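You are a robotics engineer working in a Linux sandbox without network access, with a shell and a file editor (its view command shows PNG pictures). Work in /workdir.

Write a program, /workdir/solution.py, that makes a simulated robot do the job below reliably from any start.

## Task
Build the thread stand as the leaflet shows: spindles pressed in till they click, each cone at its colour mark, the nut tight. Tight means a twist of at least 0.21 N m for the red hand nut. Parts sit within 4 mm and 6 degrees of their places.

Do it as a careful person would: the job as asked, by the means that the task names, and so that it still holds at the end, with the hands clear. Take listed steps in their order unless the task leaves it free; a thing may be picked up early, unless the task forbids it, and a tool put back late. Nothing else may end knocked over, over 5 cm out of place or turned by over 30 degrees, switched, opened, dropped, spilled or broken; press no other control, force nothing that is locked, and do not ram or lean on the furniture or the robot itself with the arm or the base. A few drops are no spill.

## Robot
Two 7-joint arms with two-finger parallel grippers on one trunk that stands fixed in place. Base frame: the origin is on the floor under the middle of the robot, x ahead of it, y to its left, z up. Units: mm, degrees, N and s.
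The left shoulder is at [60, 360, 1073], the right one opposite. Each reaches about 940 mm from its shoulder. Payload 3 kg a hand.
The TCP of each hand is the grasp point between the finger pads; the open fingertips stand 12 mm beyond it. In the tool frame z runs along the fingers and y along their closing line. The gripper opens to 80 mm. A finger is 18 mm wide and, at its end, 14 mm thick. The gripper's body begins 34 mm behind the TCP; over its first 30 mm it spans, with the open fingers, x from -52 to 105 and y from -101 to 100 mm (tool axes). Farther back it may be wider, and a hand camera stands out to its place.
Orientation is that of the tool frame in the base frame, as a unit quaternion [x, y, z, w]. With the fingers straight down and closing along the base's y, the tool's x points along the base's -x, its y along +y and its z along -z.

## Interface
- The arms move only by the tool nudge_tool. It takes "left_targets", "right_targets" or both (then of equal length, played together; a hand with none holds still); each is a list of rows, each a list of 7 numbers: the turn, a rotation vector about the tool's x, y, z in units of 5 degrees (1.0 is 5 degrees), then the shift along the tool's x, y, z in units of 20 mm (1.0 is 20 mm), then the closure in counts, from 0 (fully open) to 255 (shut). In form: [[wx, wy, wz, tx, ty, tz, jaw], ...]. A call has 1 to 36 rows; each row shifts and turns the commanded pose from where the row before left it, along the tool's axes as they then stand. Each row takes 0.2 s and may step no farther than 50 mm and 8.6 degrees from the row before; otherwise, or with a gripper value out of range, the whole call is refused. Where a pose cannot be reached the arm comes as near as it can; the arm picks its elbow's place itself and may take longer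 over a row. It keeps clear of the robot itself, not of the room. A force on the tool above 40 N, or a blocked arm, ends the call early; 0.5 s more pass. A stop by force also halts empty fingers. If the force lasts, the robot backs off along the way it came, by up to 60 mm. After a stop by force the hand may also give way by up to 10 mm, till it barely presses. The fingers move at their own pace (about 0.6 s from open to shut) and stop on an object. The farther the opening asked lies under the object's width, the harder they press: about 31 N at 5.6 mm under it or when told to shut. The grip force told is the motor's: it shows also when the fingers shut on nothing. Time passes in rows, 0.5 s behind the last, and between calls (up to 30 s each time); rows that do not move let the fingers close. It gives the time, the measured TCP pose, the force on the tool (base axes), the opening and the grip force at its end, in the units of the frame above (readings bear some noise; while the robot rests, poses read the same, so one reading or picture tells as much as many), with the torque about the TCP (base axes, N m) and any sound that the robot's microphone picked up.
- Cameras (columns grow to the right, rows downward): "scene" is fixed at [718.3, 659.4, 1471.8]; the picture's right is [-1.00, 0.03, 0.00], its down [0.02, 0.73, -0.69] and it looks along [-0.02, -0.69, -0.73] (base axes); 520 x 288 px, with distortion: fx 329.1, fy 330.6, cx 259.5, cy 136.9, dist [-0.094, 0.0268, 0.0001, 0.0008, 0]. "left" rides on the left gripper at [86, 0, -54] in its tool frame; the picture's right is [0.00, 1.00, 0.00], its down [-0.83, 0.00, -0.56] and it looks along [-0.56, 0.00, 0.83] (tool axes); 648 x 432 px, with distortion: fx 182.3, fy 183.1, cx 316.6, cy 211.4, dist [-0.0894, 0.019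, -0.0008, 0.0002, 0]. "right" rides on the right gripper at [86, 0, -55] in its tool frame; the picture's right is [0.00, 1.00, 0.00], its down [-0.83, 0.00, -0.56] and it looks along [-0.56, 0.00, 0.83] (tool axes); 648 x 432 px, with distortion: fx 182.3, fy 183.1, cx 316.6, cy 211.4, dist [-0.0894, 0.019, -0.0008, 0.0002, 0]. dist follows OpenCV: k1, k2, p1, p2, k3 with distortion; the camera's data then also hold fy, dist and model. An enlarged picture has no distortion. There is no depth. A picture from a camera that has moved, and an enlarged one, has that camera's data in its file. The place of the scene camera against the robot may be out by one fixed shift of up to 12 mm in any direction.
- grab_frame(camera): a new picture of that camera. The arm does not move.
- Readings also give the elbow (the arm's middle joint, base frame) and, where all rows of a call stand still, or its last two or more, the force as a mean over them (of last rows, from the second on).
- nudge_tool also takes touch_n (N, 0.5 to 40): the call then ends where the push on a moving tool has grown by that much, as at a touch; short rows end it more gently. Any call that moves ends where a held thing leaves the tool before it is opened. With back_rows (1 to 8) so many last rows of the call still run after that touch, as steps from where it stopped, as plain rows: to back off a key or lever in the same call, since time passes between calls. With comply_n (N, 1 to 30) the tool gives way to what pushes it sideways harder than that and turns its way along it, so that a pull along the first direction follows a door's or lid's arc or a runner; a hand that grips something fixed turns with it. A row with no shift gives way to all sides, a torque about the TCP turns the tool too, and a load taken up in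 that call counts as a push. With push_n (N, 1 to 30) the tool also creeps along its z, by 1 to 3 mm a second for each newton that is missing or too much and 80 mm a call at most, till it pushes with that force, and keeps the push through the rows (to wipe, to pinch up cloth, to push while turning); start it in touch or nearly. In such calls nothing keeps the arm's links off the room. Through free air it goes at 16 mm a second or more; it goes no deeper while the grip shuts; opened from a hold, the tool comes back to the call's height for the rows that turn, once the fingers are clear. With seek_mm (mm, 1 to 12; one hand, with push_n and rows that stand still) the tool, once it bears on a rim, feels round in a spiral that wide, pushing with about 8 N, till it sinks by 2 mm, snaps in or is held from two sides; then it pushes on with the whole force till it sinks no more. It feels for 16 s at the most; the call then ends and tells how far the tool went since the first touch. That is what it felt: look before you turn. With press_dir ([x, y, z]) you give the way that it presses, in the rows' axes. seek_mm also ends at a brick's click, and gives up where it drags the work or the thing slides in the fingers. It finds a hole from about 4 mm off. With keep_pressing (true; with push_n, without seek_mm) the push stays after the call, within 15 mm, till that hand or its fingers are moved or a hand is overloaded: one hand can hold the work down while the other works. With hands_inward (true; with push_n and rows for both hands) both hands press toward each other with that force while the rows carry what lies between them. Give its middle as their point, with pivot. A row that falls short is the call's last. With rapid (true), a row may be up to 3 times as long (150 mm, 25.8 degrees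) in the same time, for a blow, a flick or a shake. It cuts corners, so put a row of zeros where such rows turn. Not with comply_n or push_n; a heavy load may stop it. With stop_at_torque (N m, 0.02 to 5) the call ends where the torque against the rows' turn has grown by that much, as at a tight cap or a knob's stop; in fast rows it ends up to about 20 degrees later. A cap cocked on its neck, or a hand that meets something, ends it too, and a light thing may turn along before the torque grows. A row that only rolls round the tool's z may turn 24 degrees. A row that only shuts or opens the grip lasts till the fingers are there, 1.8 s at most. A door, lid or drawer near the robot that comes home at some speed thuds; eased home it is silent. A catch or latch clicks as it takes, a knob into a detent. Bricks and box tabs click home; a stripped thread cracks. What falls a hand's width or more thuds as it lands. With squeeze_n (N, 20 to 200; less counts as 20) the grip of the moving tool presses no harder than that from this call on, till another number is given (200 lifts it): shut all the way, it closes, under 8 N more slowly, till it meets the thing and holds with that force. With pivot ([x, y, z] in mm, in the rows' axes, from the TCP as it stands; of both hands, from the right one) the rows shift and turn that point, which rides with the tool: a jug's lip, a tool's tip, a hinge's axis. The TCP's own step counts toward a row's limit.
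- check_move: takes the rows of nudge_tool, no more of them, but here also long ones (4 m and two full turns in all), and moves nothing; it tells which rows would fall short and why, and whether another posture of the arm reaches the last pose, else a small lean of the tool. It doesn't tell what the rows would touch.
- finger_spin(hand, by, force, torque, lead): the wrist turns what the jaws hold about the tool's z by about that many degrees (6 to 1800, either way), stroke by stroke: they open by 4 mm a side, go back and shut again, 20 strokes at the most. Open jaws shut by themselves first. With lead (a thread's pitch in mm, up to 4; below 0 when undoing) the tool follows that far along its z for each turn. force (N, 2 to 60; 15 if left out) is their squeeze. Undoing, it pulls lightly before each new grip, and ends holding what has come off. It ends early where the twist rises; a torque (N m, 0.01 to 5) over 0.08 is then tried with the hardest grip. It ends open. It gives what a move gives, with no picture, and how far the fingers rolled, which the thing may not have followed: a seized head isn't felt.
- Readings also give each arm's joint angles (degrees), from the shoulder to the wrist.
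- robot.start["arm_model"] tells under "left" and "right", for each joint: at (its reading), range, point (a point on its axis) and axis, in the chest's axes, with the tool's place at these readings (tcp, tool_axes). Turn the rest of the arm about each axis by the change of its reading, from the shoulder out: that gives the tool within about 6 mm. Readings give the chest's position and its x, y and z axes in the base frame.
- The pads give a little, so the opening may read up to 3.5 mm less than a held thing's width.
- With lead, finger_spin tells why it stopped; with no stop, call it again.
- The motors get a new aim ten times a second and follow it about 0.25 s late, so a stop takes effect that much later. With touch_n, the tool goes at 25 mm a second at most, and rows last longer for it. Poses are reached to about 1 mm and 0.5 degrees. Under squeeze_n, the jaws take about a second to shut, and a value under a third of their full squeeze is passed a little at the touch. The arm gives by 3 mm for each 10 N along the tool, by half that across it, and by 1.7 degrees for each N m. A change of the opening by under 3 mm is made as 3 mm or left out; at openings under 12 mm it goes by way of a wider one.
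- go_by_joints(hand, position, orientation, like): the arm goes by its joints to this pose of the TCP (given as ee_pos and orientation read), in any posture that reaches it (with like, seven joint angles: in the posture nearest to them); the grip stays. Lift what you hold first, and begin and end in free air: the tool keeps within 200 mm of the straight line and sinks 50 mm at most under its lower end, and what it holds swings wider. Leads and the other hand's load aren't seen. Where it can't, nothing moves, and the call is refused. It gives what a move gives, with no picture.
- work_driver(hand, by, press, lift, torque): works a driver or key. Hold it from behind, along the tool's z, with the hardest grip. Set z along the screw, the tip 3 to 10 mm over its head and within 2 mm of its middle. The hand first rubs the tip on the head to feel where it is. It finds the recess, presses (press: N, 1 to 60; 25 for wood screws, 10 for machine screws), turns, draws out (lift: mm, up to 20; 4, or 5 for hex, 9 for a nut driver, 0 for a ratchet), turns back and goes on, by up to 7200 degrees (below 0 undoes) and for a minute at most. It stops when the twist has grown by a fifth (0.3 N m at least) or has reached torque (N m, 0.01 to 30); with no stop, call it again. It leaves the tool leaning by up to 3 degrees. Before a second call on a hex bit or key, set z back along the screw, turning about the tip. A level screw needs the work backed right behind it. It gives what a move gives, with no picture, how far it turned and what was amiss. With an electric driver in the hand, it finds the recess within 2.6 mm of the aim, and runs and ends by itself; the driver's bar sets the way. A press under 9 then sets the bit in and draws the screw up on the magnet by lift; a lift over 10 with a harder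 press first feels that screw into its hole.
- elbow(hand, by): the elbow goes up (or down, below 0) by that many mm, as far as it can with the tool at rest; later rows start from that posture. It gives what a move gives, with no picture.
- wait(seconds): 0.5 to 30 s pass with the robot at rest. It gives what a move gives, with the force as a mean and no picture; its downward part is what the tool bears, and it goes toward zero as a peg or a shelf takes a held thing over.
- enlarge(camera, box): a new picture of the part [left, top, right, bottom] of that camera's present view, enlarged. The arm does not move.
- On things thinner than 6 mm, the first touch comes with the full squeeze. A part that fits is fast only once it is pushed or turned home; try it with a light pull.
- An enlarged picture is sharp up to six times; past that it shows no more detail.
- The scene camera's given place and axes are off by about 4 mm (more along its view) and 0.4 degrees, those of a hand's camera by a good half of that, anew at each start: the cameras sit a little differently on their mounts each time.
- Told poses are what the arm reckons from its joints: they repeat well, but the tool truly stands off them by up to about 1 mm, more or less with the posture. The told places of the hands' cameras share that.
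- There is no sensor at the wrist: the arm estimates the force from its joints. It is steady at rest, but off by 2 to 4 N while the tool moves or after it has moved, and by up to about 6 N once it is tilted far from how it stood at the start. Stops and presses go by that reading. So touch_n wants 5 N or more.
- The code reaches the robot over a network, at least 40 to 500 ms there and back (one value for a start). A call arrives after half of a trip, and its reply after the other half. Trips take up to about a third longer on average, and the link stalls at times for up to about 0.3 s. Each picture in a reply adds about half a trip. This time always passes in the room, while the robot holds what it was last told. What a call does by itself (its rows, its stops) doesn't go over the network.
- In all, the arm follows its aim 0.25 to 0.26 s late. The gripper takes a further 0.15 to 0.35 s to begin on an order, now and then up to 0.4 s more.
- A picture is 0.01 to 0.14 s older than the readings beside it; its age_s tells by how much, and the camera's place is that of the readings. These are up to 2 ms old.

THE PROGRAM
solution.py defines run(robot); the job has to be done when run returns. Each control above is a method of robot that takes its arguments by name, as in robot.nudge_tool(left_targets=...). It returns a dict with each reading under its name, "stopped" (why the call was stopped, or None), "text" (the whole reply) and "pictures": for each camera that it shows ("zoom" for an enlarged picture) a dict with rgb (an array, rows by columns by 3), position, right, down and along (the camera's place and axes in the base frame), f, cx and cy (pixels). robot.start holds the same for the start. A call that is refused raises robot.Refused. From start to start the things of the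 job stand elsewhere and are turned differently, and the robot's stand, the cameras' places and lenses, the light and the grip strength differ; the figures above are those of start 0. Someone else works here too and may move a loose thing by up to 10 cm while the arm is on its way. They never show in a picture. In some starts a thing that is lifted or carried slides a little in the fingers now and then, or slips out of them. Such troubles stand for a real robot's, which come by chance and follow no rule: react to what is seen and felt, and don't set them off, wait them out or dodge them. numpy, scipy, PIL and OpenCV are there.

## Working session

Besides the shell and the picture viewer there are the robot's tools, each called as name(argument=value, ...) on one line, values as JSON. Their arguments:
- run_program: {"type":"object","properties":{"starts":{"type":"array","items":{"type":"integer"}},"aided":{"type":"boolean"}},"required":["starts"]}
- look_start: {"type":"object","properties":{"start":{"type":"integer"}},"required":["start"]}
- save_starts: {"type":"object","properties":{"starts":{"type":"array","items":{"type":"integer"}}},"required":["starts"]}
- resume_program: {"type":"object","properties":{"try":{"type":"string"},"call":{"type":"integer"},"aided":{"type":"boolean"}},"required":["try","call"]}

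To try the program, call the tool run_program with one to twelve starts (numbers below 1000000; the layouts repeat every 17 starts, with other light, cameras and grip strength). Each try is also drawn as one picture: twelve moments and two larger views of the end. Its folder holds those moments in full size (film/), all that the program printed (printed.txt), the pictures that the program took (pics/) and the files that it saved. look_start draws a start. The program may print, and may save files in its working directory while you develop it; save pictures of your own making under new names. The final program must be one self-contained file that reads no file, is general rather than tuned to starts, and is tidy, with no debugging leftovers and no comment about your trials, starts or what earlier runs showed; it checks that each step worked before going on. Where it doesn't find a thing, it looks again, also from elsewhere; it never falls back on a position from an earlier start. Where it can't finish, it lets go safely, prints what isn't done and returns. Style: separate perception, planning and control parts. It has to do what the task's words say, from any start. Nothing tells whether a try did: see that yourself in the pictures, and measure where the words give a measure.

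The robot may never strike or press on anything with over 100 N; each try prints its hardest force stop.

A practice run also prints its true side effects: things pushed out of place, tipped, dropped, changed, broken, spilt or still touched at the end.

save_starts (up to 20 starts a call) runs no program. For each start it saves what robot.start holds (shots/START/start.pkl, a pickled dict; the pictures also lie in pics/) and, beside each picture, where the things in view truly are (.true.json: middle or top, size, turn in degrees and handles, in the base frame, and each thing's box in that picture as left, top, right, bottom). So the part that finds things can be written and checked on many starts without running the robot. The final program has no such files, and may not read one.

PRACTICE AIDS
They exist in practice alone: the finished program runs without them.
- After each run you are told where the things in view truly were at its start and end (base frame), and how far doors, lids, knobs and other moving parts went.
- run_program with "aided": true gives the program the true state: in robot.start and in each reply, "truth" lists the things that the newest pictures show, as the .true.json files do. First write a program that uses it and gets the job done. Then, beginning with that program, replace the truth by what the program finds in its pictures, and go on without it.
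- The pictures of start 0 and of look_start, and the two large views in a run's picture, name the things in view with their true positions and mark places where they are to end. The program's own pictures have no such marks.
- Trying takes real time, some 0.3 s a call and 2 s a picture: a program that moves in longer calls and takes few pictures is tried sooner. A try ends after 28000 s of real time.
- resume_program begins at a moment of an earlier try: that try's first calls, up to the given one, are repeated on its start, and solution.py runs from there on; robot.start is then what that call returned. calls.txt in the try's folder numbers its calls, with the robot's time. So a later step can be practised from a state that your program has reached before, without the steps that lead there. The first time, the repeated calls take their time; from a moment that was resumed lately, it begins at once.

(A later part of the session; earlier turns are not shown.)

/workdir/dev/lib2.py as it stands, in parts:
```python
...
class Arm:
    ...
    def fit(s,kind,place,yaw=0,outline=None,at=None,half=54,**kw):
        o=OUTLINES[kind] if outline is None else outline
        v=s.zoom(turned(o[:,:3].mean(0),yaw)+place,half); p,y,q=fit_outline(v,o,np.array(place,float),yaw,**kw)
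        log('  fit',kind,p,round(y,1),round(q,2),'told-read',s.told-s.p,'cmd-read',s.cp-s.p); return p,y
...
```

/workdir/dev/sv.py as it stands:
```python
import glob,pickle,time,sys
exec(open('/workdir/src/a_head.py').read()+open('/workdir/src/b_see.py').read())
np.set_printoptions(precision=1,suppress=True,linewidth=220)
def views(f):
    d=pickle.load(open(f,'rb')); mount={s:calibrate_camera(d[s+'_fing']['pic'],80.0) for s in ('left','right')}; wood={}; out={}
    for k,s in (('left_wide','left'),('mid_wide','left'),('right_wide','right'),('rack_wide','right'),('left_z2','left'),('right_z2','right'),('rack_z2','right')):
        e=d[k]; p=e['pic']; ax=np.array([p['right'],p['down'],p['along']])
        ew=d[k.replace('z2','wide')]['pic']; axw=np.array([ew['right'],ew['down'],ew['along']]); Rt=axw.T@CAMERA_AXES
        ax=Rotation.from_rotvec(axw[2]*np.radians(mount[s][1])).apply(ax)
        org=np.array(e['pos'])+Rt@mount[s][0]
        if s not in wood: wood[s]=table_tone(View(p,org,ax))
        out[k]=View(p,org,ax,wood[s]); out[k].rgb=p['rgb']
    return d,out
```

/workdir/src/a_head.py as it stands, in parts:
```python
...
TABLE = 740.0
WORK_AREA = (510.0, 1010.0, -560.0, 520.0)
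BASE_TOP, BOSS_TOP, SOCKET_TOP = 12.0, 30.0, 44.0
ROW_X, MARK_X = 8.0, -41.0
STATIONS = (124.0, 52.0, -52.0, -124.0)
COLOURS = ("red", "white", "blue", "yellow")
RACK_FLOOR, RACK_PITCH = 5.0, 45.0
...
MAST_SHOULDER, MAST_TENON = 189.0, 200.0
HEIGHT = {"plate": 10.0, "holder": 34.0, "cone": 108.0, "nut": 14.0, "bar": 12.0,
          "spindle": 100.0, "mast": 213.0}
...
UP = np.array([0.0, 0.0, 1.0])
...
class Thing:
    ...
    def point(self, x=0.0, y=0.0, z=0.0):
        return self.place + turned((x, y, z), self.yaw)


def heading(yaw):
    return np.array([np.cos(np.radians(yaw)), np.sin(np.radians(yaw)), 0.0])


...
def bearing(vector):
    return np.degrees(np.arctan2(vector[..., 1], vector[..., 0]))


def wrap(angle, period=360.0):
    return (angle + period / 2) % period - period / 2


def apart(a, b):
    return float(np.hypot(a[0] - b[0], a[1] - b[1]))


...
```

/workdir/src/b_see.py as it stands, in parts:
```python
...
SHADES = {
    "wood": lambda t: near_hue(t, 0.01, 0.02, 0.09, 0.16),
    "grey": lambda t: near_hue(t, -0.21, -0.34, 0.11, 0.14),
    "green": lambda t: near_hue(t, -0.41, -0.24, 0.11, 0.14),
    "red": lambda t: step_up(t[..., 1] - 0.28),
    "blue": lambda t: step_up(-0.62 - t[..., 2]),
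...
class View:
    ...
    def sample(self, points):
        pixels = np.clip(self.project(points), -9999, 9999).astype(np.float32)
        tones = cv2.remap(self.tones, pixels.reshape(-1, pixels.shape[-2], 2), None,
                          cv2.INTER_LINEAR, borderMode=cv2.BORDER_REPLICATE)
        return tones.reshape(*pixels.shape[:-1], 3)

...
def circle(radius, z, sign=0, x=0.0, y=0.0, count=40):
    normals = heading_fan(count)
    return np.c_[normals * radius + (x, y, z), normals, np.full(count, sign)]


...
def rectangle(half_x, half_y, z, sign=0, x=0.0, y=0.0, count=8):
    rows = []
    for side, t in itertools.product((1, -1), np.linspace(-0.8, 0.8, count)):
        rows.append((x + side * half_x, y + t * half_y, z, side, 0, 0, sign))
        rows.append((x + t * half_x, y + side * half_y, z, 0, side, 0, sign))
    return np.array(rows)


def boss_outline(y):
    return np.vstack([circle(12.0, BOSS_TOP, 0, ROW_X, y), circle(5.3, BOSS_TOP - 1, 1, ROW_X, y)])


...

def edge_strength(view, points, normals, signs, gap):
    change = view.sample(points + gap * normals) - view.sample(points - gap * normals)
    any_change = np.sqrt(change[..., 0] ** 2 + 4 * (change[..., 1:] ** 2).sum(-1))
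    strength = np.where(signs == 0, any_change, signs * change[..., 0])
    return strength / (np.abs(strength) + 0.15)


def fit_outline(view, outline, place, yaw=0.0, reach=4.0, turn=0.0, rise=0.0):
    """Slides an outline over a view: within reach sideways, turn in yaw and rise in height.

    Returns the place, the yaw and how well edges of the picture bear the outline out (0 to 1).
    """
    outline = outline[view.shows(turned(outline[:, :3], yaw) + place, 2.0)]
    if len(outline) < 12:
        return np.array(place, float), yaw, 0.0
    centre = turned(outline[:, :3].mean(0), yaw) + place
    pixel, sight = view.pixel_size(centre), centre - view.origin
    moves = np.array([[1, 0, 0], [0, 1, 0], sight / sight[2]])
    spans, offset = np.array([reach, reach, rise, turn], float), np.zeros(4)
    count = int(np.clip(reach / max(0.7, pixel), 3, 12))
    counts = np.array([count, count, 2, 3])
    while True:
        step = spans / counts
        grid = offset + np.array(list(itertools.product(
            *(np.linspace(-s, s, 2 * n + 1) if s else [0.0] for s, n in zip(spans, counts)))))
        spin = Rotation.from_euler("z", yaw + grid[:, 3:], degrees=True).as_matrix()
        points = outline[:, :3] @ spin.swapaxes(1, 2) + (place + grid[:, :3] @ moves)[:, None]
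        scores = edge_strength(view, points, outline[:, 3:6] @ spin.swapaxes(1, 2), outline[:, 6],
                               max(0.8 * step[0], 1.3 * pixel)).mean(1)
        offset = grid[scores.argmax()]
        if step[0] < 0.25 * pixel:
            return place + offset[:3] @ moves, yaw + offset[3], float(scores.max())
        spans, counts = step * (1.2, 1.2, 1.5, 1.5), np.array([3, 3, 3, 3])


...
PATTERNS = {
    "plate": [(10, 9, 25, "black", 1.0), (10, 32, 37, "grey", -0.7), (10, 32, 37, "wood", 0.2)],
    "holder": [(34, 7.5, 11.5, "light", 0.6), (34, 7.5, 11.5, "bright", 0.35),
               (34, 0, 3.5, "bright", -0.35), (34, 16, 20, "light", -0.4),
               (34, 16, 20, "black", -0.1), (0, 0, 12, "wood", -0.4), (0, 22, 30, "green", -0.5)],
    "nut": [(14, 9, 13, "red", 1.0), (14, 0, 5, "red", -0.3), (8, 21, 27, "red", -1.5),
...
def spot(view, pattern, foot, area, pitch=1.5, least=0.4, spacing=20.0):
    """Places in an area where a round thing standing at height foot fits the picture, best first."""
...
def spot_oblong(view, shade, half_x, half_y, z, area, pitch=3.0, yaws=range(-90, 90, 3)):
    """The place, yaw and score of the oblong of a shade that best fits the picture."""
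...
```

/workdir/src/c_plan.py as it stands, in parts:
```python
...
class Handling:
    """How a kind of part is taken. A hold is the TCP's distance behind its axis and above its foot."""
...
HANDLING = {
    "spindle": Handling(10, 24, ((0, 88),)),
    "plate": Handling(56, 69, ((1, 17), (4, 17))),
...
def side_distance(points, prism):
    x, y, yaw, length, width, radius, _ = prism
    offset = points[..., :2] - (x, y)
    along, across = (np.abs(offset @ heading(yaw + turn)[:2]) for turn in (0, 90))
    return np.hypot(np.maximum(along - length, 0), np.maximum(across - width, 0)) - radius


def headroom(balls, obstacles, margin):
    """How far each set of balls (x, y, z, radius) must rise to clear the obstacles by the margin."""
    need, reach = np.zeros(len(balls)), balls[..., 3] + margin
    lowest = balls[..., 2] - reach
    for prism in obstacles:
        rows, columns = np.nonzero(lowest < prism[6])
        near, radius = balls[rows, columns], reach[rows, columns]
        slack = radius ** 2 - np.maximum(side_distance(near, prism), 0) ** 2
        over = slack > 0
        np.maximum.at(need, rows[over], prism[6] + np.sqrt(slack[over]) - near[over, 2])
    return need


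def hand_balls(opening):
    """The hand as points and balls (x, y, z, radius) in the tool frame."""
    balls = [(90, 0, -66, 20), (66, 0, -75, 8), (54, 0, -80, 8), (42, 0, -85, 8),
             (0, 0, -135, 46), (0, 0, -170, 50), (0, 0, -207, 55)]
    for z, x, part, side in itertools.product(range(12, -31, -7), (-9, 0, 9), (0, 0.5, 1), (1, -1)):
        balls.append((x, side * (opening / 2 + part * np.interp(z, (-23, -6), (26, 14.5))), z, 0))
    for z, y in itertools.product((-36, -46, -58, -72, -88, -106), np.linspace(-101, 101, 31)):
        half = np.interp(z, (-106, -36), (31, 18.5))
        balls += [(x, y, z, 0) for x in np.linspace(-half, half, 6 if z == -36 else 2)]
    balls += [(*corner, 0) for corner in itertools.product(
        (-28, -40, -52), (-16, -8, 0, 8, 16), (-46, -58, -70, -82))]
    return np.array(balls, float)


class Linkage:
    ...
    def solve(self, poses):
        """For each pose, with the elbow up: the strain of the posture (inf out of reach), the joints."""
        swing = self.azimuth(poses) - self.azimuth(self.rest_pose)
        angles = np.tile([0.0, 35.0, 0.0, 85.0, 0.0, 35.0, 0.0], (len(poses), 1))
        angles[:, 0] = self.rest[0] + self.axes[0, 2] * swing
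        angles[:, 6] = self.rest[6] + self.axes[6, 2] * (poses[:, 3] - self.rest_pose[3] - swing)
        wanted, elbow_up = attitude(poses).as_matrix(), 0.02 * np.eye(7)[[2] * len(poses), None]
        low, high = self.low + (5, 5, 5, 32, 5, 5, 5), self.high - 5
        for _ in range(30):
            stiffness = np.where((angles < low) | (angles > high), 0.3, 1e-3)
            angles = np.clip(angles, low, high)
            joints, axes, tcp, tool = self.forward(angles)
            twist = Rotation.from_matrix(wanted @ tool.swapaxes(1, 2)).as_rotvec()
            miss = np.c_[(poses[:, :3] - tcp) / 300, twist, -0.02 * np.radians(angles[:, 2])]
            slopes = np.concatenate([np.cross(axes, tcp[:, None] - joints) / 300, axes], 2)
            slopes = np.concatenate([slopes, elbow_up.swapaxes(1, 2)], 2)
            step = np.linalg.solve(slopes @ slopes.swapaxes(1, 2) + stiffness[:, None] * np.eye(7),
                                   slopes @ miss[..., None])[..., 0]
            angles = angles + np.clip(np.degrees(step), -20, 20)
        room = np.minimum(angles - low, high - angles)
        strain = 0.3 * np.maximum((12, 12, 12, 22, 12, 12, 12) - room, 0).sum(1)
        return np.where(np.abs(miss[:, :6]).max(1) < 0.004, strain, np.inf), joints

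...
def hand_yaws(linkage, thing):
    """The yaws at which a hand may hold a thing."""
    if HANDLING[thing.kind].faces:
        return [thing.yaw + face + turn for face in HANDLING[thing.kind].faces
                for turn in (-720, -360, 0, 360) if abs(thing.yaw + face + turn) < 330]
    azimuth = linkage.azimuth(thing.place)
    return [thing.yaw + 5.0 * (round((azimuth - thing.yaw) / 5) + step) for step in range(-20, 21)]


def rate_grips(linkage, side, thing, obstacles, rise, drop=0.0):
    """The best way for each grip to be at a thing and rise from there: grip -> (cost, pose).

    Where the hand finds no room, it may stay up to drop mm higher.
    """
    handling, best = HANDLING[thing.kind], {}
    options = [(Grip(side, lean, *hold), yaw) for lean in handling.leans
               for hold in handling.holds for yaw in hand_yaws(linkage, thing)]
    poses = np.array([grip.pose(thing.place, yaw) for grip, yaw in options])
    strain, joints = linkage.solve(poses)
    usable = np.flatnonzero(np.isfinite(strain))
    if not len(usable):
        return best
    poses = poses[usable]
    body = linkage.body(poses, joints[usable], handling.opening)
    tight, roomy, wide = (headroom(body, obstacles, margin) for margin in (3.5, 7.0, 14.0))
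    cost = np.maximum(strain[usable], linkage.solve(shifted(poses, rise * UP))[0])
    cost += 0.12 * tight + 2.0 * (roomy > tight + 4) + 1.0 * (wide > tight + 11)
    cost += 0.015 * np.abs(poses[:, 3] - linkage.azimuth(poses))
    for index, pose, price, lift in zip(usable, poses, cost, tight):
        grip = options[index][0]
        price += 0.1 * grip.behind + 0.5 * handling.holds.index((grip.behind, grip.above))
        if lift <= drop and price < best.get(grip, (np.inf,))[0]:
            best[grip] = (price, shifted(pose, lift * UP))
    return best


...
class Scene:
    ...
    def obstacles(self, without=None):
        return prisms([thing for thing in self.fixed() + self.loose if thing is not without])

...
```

```bash
cd /workdir && python3 - <<'EOF'
s=open('src/c_plan.py').read()
old=s[s.index("def headroom("):s.index("def hand_balls(")]
new='''def headroom(balls, obstacles, margins):
    """How far each set of balls (x, y, z, radius) must rise to clear the obstacles by each margin."""
    need, lowest = np.zeros((len(margins), len(balls))), balls[..., 2] - balls[..., 3]
    rows, columns = np.nonzero(lowest < obstacles[:, 6].max() + max(margins))
    balls, lowest = balls[rows, columns], lowest[rows, columns]
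    for prism in obstacles:
        low = np.flatnonzero(lowest < prism[6] + max(margins))
        distance = np.maximum(side_distance(balls[low], prism), 0)
        for lifts, margin in zip(need, margins):
            slack = (balls[low, 3] + margin) ** 2 - distance ** 2
            over = low[slack > 0]
            np.maximum.at(lifts, rows[over], prism[6] + np.sqrt(slack[slack > 0]) - balls[over, 2])
    return need


'''
s=s.replace(old,new).replace("(headroom(body, obstacles, margin) for margin in (3.5, 7.0, 14.0))","headroom(body, obstacles, (3.5, 7.0, 14.0))")
s=s.replace("strain = 0.3 * np.maximum((12, 12, 12, 22, 12, 12, 12) - room, 0).sum(1)","strain = 0.3 * np.maximum((12, 12, 12, 22, 12, 12, 12) - room, 0).sum(1)\n        strain += 0.05 * np.abs(angles[:, 2])")
s=s.replace('"spindle": Handling(10, 24, ((0, 88),)),','"spindle": Handling(10, 24, ((0, 88),), (25, 30, 35, 40, 50)),')
s=s.replace("for step in range(-20, 21)]","for step in range(-16, 17)]")
open('src/c_plan.py','w').write(s)
EOF
(python3 dev/t_plan.py 0 1 2 3 4 5 6 7 > tmp/p1.txt &  python3 dev/t_plan.py 8 9 10 11 12 13 14 15 16 > tmp/p2.txt; wait); cat tmp/p1.txt tmp/p2.txt
```

```text
0 s:R40/-60,35 s:R30/-60,30 s:R25/5,25 s:R35/10,20 p:L20/-45,-15^36 p:R40/-37,0^15 p:R20/4,30^44 p:R40/-48,15^10 h:L20/-24,-15^17 h:L20/-33,-20^25 h:R35/39,0^13 h:R25/19,20^16 c:R25/41,20 c:L25/1,-30 c:L20/-6,-20 c:L20/-4,35 m:R30/-8,0 b:L40/83,270b0 31s
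1 s:R50/5,34 s:R25/-40,29 s:R50/15,24 s:R50/25,-16 p:L20/-44,-16^36 p:L35/-44,-1^32 p:R20/4,29^44 p:R40/-52,14^10 h:L20/-26,-16^17 h:L20/-35,-21^25 h:L25/-32,-31^16 h:R25/41,9^16 c:L35/26,-31 c:L20/-1,-31 c:L20/-9,-21 c:L20/-3,34 m:R30/11,-1 b:L40/93,269b0 29s
2 s:R35/-60,36 s:R25/-60,31 s:R25/5,21 s:R35/10,16 p:L20/-46,-24^36 p:R25/3,36^34 p:R20/6,-9^44 p:R35/21,21^32 h:L20/-27,-24^17 h:R25/35,36^16 h:R20/25,26^25 h:R25/30,16^16 c:L35/-12,-34 c:L20/-4,-34 c:L20/-8,-24 c:L20/-5,41 m:R30/-9,6 b:L35/85,276b0 38s
3 s:R40/-55,29>>L30/-21,-16 s:R40/0,29 s:R40/5,24 s:R50/15,-16 p:L40/-49,-21^4 p:R40/-31,29^42 p:R20/4,24^44 p:R40/-44,19^5 h:L35/-36,-16^13 h:L35/-21,-6^13 h:R20/-37,24^25 h:R35/33,19^13 c:L40/-9,-31 c:L35/-2,-31 c:L20/-9,-21 c:L20/-3,29 m:R30/-1,-6 b:R40/-84,-276b0 32s
4 s:R40/-40,29>>L25/-21,-16 s:R40/5,29 s:R50/20,24 s:R50/30,-16 p:L40/-43,-16 p:L40/-50,-11^15 p:R20/2,19^44 p:R35/13,-11^32 h:L35/-40,-16^13 h:L35/-33,-11^13 h:R20/41,19^25 h:R35/38,-11^13 c:L35/-10,-31 c:L25/-1,-26 c:L25/-9,-21 c:L20/-7,24 m:R30/16,-11 b:R40/-89,-281b0 30s
5 s:R50/0,36 s:R25/-5,31 s:R50/10,26 s:R50/20,-14 p:L40/-13,-19 p:R35/2,1^32 p:R20/11,31^44 p:R40/-51,16^10 h:L35/-40,-14^13 h:L20/-33,-19^25 h:L25/-31,-29^16 h:R35/37,21^13 c:R40/41,21 c:L35/-1,-29 c:L20/-6,-19 c:L20/-2,36 m:R30/7,1 b:L30/86,271b0 28s
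6 s:R50/-5,32 s:R35/-55,32 s:R50/5,22 s:R50/15,-18 p:L40/-51,-3^4 p:L35/-44,-3^32 p:R20/4,27^44 p:R40/-35,22^5 h:L20/-33,-23^17 h:L20/-35,-23^25 h:L25/-31,-33^16 h:R35/36,17^13 c:L35/-6,-33 c:L25/1,-28 c:L20/-6,-23 c:L20/3,32 m:R30/1,-3 b:R40/-90,-273b0 27s
7 s:R40/-45,32 s:R25/-40,32 s:R50/20,-13 s:R50/25,-18 p:L20/-44,-18^36 p:R25/6,32^34 p:L40/-50,-3^15 p:R35/25,22^1 h:L20/-38,-18^17 h:R25/38,32^16 h:R20/29,27^25 h:R35/35,17^13 c:L30/-10,-33 c:L25/-2,-28 c:L30/-13,-23 c:L20/-2,32 m:R30/7,-3 b:R30/-86,-273b0 42s
8 s:R40/-55,35 s:R30/-55,30 s:R35/5,20 s:R50/10,-15 p:L40/-41,-15^4 p:R40/-50,10^15 p:R40/-48,10^15 p:R20/-55,-20^44 h:L35/-34,-15^13 h:L20/-40,-20^25 h:R35/39,10^13 h:R20/32,-20^25 c:R40/41,-15 c:L30/7,-30 c:L20/-16,-20 c:L20/-6,45 m:R30/-2,10 b:L40/96,280b0 32s
9 s:R40/-65,35 s:R25/-60,30 s:R25/0,25 s:R35/5,20 p:L40/-38,-5 p:L40/-42,10^15 p:R20/7,-5^44 p:R40/-52,20^11 h:L35/-36,-15^13 h:R35/38,10^13 h:L35/47,-30^13 h:R35/29,20^13 c:R30/42,20 c:L25/14,-30 c:L20/-14,-20 c:L20/4,45 m:R30/-13,10 b:L35/98,280b0 33s
10 s:R40/-55,35 s:R25/-50,30 s:R40/5,25 s:R50/10,-20 p:L40/-43,-20 p:R25/-1,30^34 p:R20/4,30^44 p:R35/14,20^32 h:L35/-38,-15^13 h:R25/27,30^16 h:R20/36,25^25 h:R35/35,20^13 c:R40/42,20 c:L20/2,-30 c:L40/-10,-20 c:L20/-4,35 m:R30/-1,0 b:L30/92,270b0 37s
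11 s:R50/5,36 s:R30/0,31 s:R50/15,21 s:R50/15,-14 p:L20/-44,-14^36 p:L40/-48,1^15 p:R35/13,1^32 p:R40/-47,6^11 h:L20/-36,-14^17 h:L20/-29,-19^25 h:R20/41,21^25 h:R35/34,1^13 c:R30/42,-4 c:L25/-1,-29 c:L20/-6,-19 c:L20/-4,36 m:R30/15,1 b:L40/82,271b0 28s
12 s:R40/-60,32 s:R25/-55,32 s:R30/5,22 s:R50/10,-18 p:L20/-43,-23^36 p:R25/4,32^34 p:L40/-51,-3^15 p:R40/-33,22^5 h:L20/-26,-23^17 h:R25/29,32^16 h:R20/42,27^25 h:R20/16,17^15 c:L30/-10,-33 c:L20/-3,-28 c:L20/-11,-23 c:L20/-3,32 m:R30/-5,-3 b:L35/90,267b0 35s
13 s:R40/-40,37 s:R25/-35,32 s:R50/15,22 s:R50/25,-13 p:L35/-29,-18^32 p:L20/-49,-23^44 p:R20/5,-8^44 p:R40/-53,22^10 h:L20/-39,7^17 h:R25/35,37^16 h:R20/39,27^25 h:R25/27,17^16 c:L35/-9,-33 c:L20/-4,-33 c:L20/-7,-23 c:L20/2,42 m:R30/12,7 b:L35/96,277b0 31s
14 s:R50/-30,33 s:R30/0,28 s:R25/5,23 s:R25/5,18 p:L35/-42,-17^32 p:R35/15,28^32 p:R20/6,18^44 p:R40/-46,18 h:L25/-27,-17^16 h:R35/38,28^13 h:R20/30,18^25 h:R25/23,18^16 c:R40/42,18 c:L25/0,-27 c:L20/-8,-22 c:L20/-6,23 m:R30/-22,-12 b:R40/-92,-282b0 32s
15 s:R40/-65,33 s:R25/-60,33 s:R25/5,23 s:R35/10,18 p:L35/-46,-17^32 p:R25/5,33^34 p:L40/-41,-2^15 p:R40/-45,23^5 h:L35/-41,-17^13 h:R25/34,33^16 h:L25/-32,-32^16 h:R35/40,18^13 c:L25/-13,-32 c:L20/0,-27 c:L20/-9,-22 c:L20/-3,33 m:R30/-10,-2 b:L20/84,268b0 39s
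16 s:R40/-50,33 s:R25/-45,33 s:R50/10,-12 s:R50/20,-17 p:L35/-52,-17^32 p:R25/15,33^34 p:R20/15,28^44 p:R40/-47,23^5 h:L35/-41,-17^13 h:R25/38,33^16 h:L25/-32,-32^16 h:R25/31,18^16 c:L25/-12,-32 c:L20/-1,-27 c:L20/-7,-22 c:L20/-2,33 m:R30/6,-2 b:L20/90,268b0 36s
```

```bash
cd /workdir && python3 - <<'EOF'
s=open('src/b_see.py').read()
old=s[s.index("def boss_outline(y):"):s.index("def edge_strength(")]
new='''MAST_OUTLINE = np.vstack([rectangle(8.0, 8.0, MAST_SHOULDER), rectangle(5.5, 5.5, MAST_TENON),
                          circle(2.7, 213.0, count=16)])
OUTLINES = {
    "plate": np.vstack([circle(27.8, 10.0, 0, count=60), circle(6.3, 10.0, 0, count=20)]),
    "holder": np.vstack([circle(13.2, 34.0), circle(5.75, 34.0, 1)]),
    "cone": np.vstack([circle(10.0, 108.0), circle(8.0, 108.0, 1)]),
    "nut": np.vstack([circle(14.8, 14.0), circle(7.5, 14.0), circle(4.5, 14.0, 1)]),
    "spindle": np.vstack([circle(5.0, 99.2), circle(4.15, 100.0)]),
    "mast": MAST_OUTLINE,
    "stud": MAST_OUTLINE,
    "bar": np.vstack([rectangle(11.0, 140.0, 12.0, count=16), rectangle(5.9, 5.9, 12.0, count=4),
                      *(circle(7.0, 12.0, -1, 0.0, y, 16) for y in STATIONS)]),
    "base": np.vstack([rectangle(55.0, 160.0, BASE_TOP, count=20),
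                       *(rectangle(6.5, 16.0, BASE_TOP, 0, MARK_X, y, 4) for y in STATIONS)]),
    "boss": np.vstack([circle(12.0, BOSS_TOP), circle(5.3, BOSS_TOP - 1, 1)]),
    "socket": np.vstack([rectangle(13.5, 13.5, SOCKET_TOP), rectangle(8.5, 8.5, SOCKET_TOP - 2, 1)]),
}


'''
s=s.replace(old,new).replace("counts = np.array([count, count, 2, 3])","counts = np.array([count, count, 3, 3])")
s+='''

LEAST_SCORE = {"plate": 0.9, "holder": 0.62, "nut": 0.42, "spindle": 0.8, "mast": 0.6,
               **dict.fromkeys(COLOURS, 0.58)}
LEAST_QUALITY = {"plate": 0.5, "holder": 0.5, "nut": 0.6, "spindle": 0.5, "mast": 0.5,
                 "cone": 0.64, "bar": 0.45, "base": 0.6}


def find_round(view, kind, area, foot):
    """The upright parts of a kind in an area, each with a score."""
    found = []
    for colour in COLOURS if kind == "cone" else ("",):
        name = colour or kind
        for place, score in spot(view, PATTERNS[name], foot, area, least=LEAST_SCORE[name]):
            place, _, quality = fit_outline(view, OUTLINES[kind], place)
            if quality >= LEAST_QUALITY[kind]:
                found.append((Thing(kind, place, 0.0, colour), score + quality))
    return found


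def find_bar(view, area):
    place, yaw, score = spot_oblong(view, "black", 11.0, 140.0, HEIGHT["bar"], area)
    fits = [fit_outline(view, OUTLINES["bar"], place + slide * heading(yaw + 90), yaw, 5.0, 3.0)
            for slide in range(-24, 25, 8)]
    place, yaw, quality = max(fits, key=lambda fit: fit[2])
    return [(Thing("bar", place, yaw), score + quality)] * (quality >= LEAST_QUALITY["bar"])


def find_base(view):
    """The base, turned so that its marks lie at MARK_X, and the station of each colour."""
    place, yaw, _ = spot_oblong(view, "green", 55.0, 160.0, BASE_TOP, WORK_AREA)
    place, yaw, quality = max((fit_outline(view, OUTLINES["base"], place, yaw + turn, 5.0, 3.0)
                               for turn in (0, 180)), key=lambda fit: fit[2])
    base = Thing("base", place, wrap(yaw))
    tones = view.sample([[base.point(MARK_X, station + y, BASE_TOP) for y in (-8, 0, 8)]
                         for station in STATIONS])
    match = {colour: SHADES[colour](tones).mean(1) for colour in COLOURS}
    order = max(itertools.permutations(COLOURS),
                key=lambda order: sum(match[colour][i] for i, colour in enumerate(order)))
    if quality < LEAST_QUALITY["base"] or sum(match[c][i] for i, c in enumerate(order)) < 2.4:
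        return None
    return base, dict(zip(order, STATIONS))


def find_rack(view, spindles):
    """The rack and its mast, from a full row of spindles."""
    for first, last in itertools.combinations(spindles, 2):
        pitch = (last.place - first.place) / 3
        row = [[other for other in spindles if apart(other.place, first.place + i * pitch) < 5]
               for i in range(4)]
        if all(row) and abs(np.linalg.norm(pitch) - RACK_PITCH) < 3:
            yaw = wrap(bearing(pitch) + 90, 180)
            ends = (first.place - pitch, last.place + pitch)
            end = max(ends, key=lambda end: fit_outline(view, MAST_OUTLINE, end, yaw)[2])
            middle = min(row[1][0].place, row[2][0].place, key=lambda place: apart(place, end))
            return (Thing("rack", middle - RACK_FLOOR * UP, yaw), Thing("mast", end, yaw),
                    [near[0] for near in row])
    return None


'''
open('src/b_see.py','w').write(s)
EOF
cat > dev/t_survey.py <<'EOF'
exec(open('dev/sv.py').read())
from collections import defaultdict
ST=defaultdict(list)
for f in sorted(glob.glob('runs/00[78]*/data.pkl')):
    d,V=views(f); T=d['truth']
    m=[t for t in T if 'mast' in t['name']][0]
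    for k in ('left_wide','right_wide','mid_wide','rack_wide'):
        v=V[k]; t0=time.time(); o=[]
        for kind in ('plate','holder','cone','nut','spindle','bar'):
            fs=find_bar(v,WORK_AREA) if kind=='bar' else find_round(v,kind,WORK_AREA,TABLE+5*(kind=='spindle'))
            ok=bad=0
            for th,sc in fs:
                tr=[t['centre'] for t in T if (th.colour or kind) in t['name']]
                if kind=='spindle': tr=[np.array(m['centre'])+heading(m['yaw'])*45*i for i in (1,2,3,4)]; sp=[t for t,_ in fs]
                good=kind=='nut' or min(apart(th.place,t) for t in tr)<8
                ST[kind,good].append(sc); ok+=good; bad+=not good
                if not good: o.append(str(th.place[:2].round())+th.colour)
            o.append(f'{kind[0]}{ok}'+(f'!{bad}' if bad else ''))
        b=find_base(v); o.append('B:'+(''.join(c[0] for c in b[1])+'%.0f'%(b[0].yaw-90-[t for t in T if 'base' in t['name']][0]['yaw']) if b else '-'))
        r=find_rack(v,sp); o.append('R:'+('%.0f,%.1f'%(apart(r[1].place,m['centre']),r[1].yaw-90-m['yaw']) if r else '-'))
        print(f[9:16],k[:5],' '.join(o),'%.0fs'%(time.time()-t0))
for k,v in sorted(ST.items()): print(k,len(v),np.percentile(v,[0,10,50,100]).round(2).tolist())
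EOF
python3 dev/t_survey.py
```

```text
Traceback (most recent call last):
  File "/workdir/dev/t_survey.py", line 20, in <module>
    r=find_rack(v,sp); o.append('R:'+('%.0f,%.1f'%(apart(r[1].place,m['centre']),r[1].yaw-90-m['yaw']) if r else '-'))
                  ^^
NameError: name 'sp' is not defined. Did you mean: 'np'?
```

```bash
cd /workdir && sed -i "s/v=V\[k\]; t0=time.time(); o=\[\]/v=V[k]; t0=time.time(); o=[]; sp=[]/" dev/t_survey.py && python3 dev/t_survey.py
```

```text
start3/ left_ p1 h4 c4 n1 s0 b1 B:rwby0 R:- 4s
start3/ right p4 h4 c0 n0 s4 b1 B:rwby0 R:0,-0.2 4s
start3/ mid_w p3 h4 c1 n1 s0 b1 B:rwby0 R:- 4s
start3/ rack_ p4 h3 c0 n0 s4 b1 B:rwby0 R:1,-0.3 4s
start0/ left_ p1 h4 c4 n1 s0 b1 B:rwby0 R:- 4s
start0/ right p4 h4 c0 n0 s4 b1 B:rwby0 R:2,0.3 4s
start0/ mid_w p4 h4 c1 n1 s0 [609.  30.] b0!1 B:rwby0 R:- 4s
start0/ rack_ p4 h2 c0 n0 s4 b1 B:rwby0 R:1,0.1 3s
start10 left_ p2 h4 c4 n1 s0 b1 B:rwby0 R:- 3s
start10 right p4 h4 c0 n1 s4 b1 B:rwby0 R:0,0.2 3s
start10 mid_w p3 h4 c1 n1 s0 b1 B:rwby0 R:- 3s
start10 rack_ p3 h2 c0 n0 s4 b0 B:rwby0 R:1,-0.0 3s
start12 left_ p2 h3 c4 n1 s0 b1 B:rwby0 R:- 4s
start12 right p4 h4 c0 n0 s4 b1 B:rwby0 R:1,-0.1 4s
start12 mid_w p2 h4 c1 n1 s0 b1 B:rwby0 R:- 4s
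start12 rack_ p3 h2 c0 n0 s4 b1 B:rwby0 R:0,-0.2 4s
start14 left_ p2 h4 c4 n1 s0 b1 B:rwby0 R:- 4s
start14 right p4 h4 c0 n0 s4 b1 B:rwby0 R:224,-0.2 4s
start14 mid_w p4 h3 c1 n1 s0 b1 B:rwby0 R:- 3s
start14 rack_ p4 h2 c0 n0 s4 b1 B:rwby0 R:1,-0.2 3s
start16 left_ p2 h4 c4 n1 s0 b1 B:rwby-0 R:- 3s
start16 right p4 h4 c0 n1 [ 923. -232.] s4!1 b1 B:rwby-1 R:0,0.3 3s
start16 mid_w p4 h3 c1 n0 s0 b1 B:rwby-0 R:- 3s
start16 rack_ p4 h2 c0 n0 s4 b1 B:rwby-0 R:1,0.2 3s
start4/ left_ p1 h4 c4 n1 s0 b1 B:rwby0 R:- 4s
start4/ right p4 h4 c0 n1 s4 b1 B:rwby0 R:1,0.1 3s
start4/ mid_w p4 h3 c1 n1 s0 b1 B:rwby0 R:- 3s
start4/ rack_ p4 h1 c0 n0 s4 b1 B:rwby0 R:2,0.1 4s
start7/ left_ p2 h4 c4 n1 s0 b1 B:rwby0 R:- 4s
start7/ right p4 h4 c0 n1 s4 b1 B:rwby0 R:1,-0.4 3s
start7/ mid_w p4 h4 c2 n1 s0 b1 B:rwby0 R:- 3s
start7/ rack_ p3 h3 c0 n0 s4 b1 B:rwby0 R:2,-0.7 3s
('bar', False) 1 [1.14, 1.14, 1.14, 1.14]
('bar', True) 30 [0.96, 0.99, 1.38, 1.51]
('cone', True) 41 [1.39, 1.48, 1.52, 1.6]
('holder', True) 109 [1.51, 1.64, 1.71, 1.8]
('nut', True) 19 [1.29, 1.38, 1.63, 1.79]
('plate', True) 102 [1.67, 1.86, 1.92, 2.0]
('spindle', False) 1 [1.52, 1.52, 1.52, 1.52]
('spindle', True) 64 [1.66, 1.71, 1.82, 1.92]
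```

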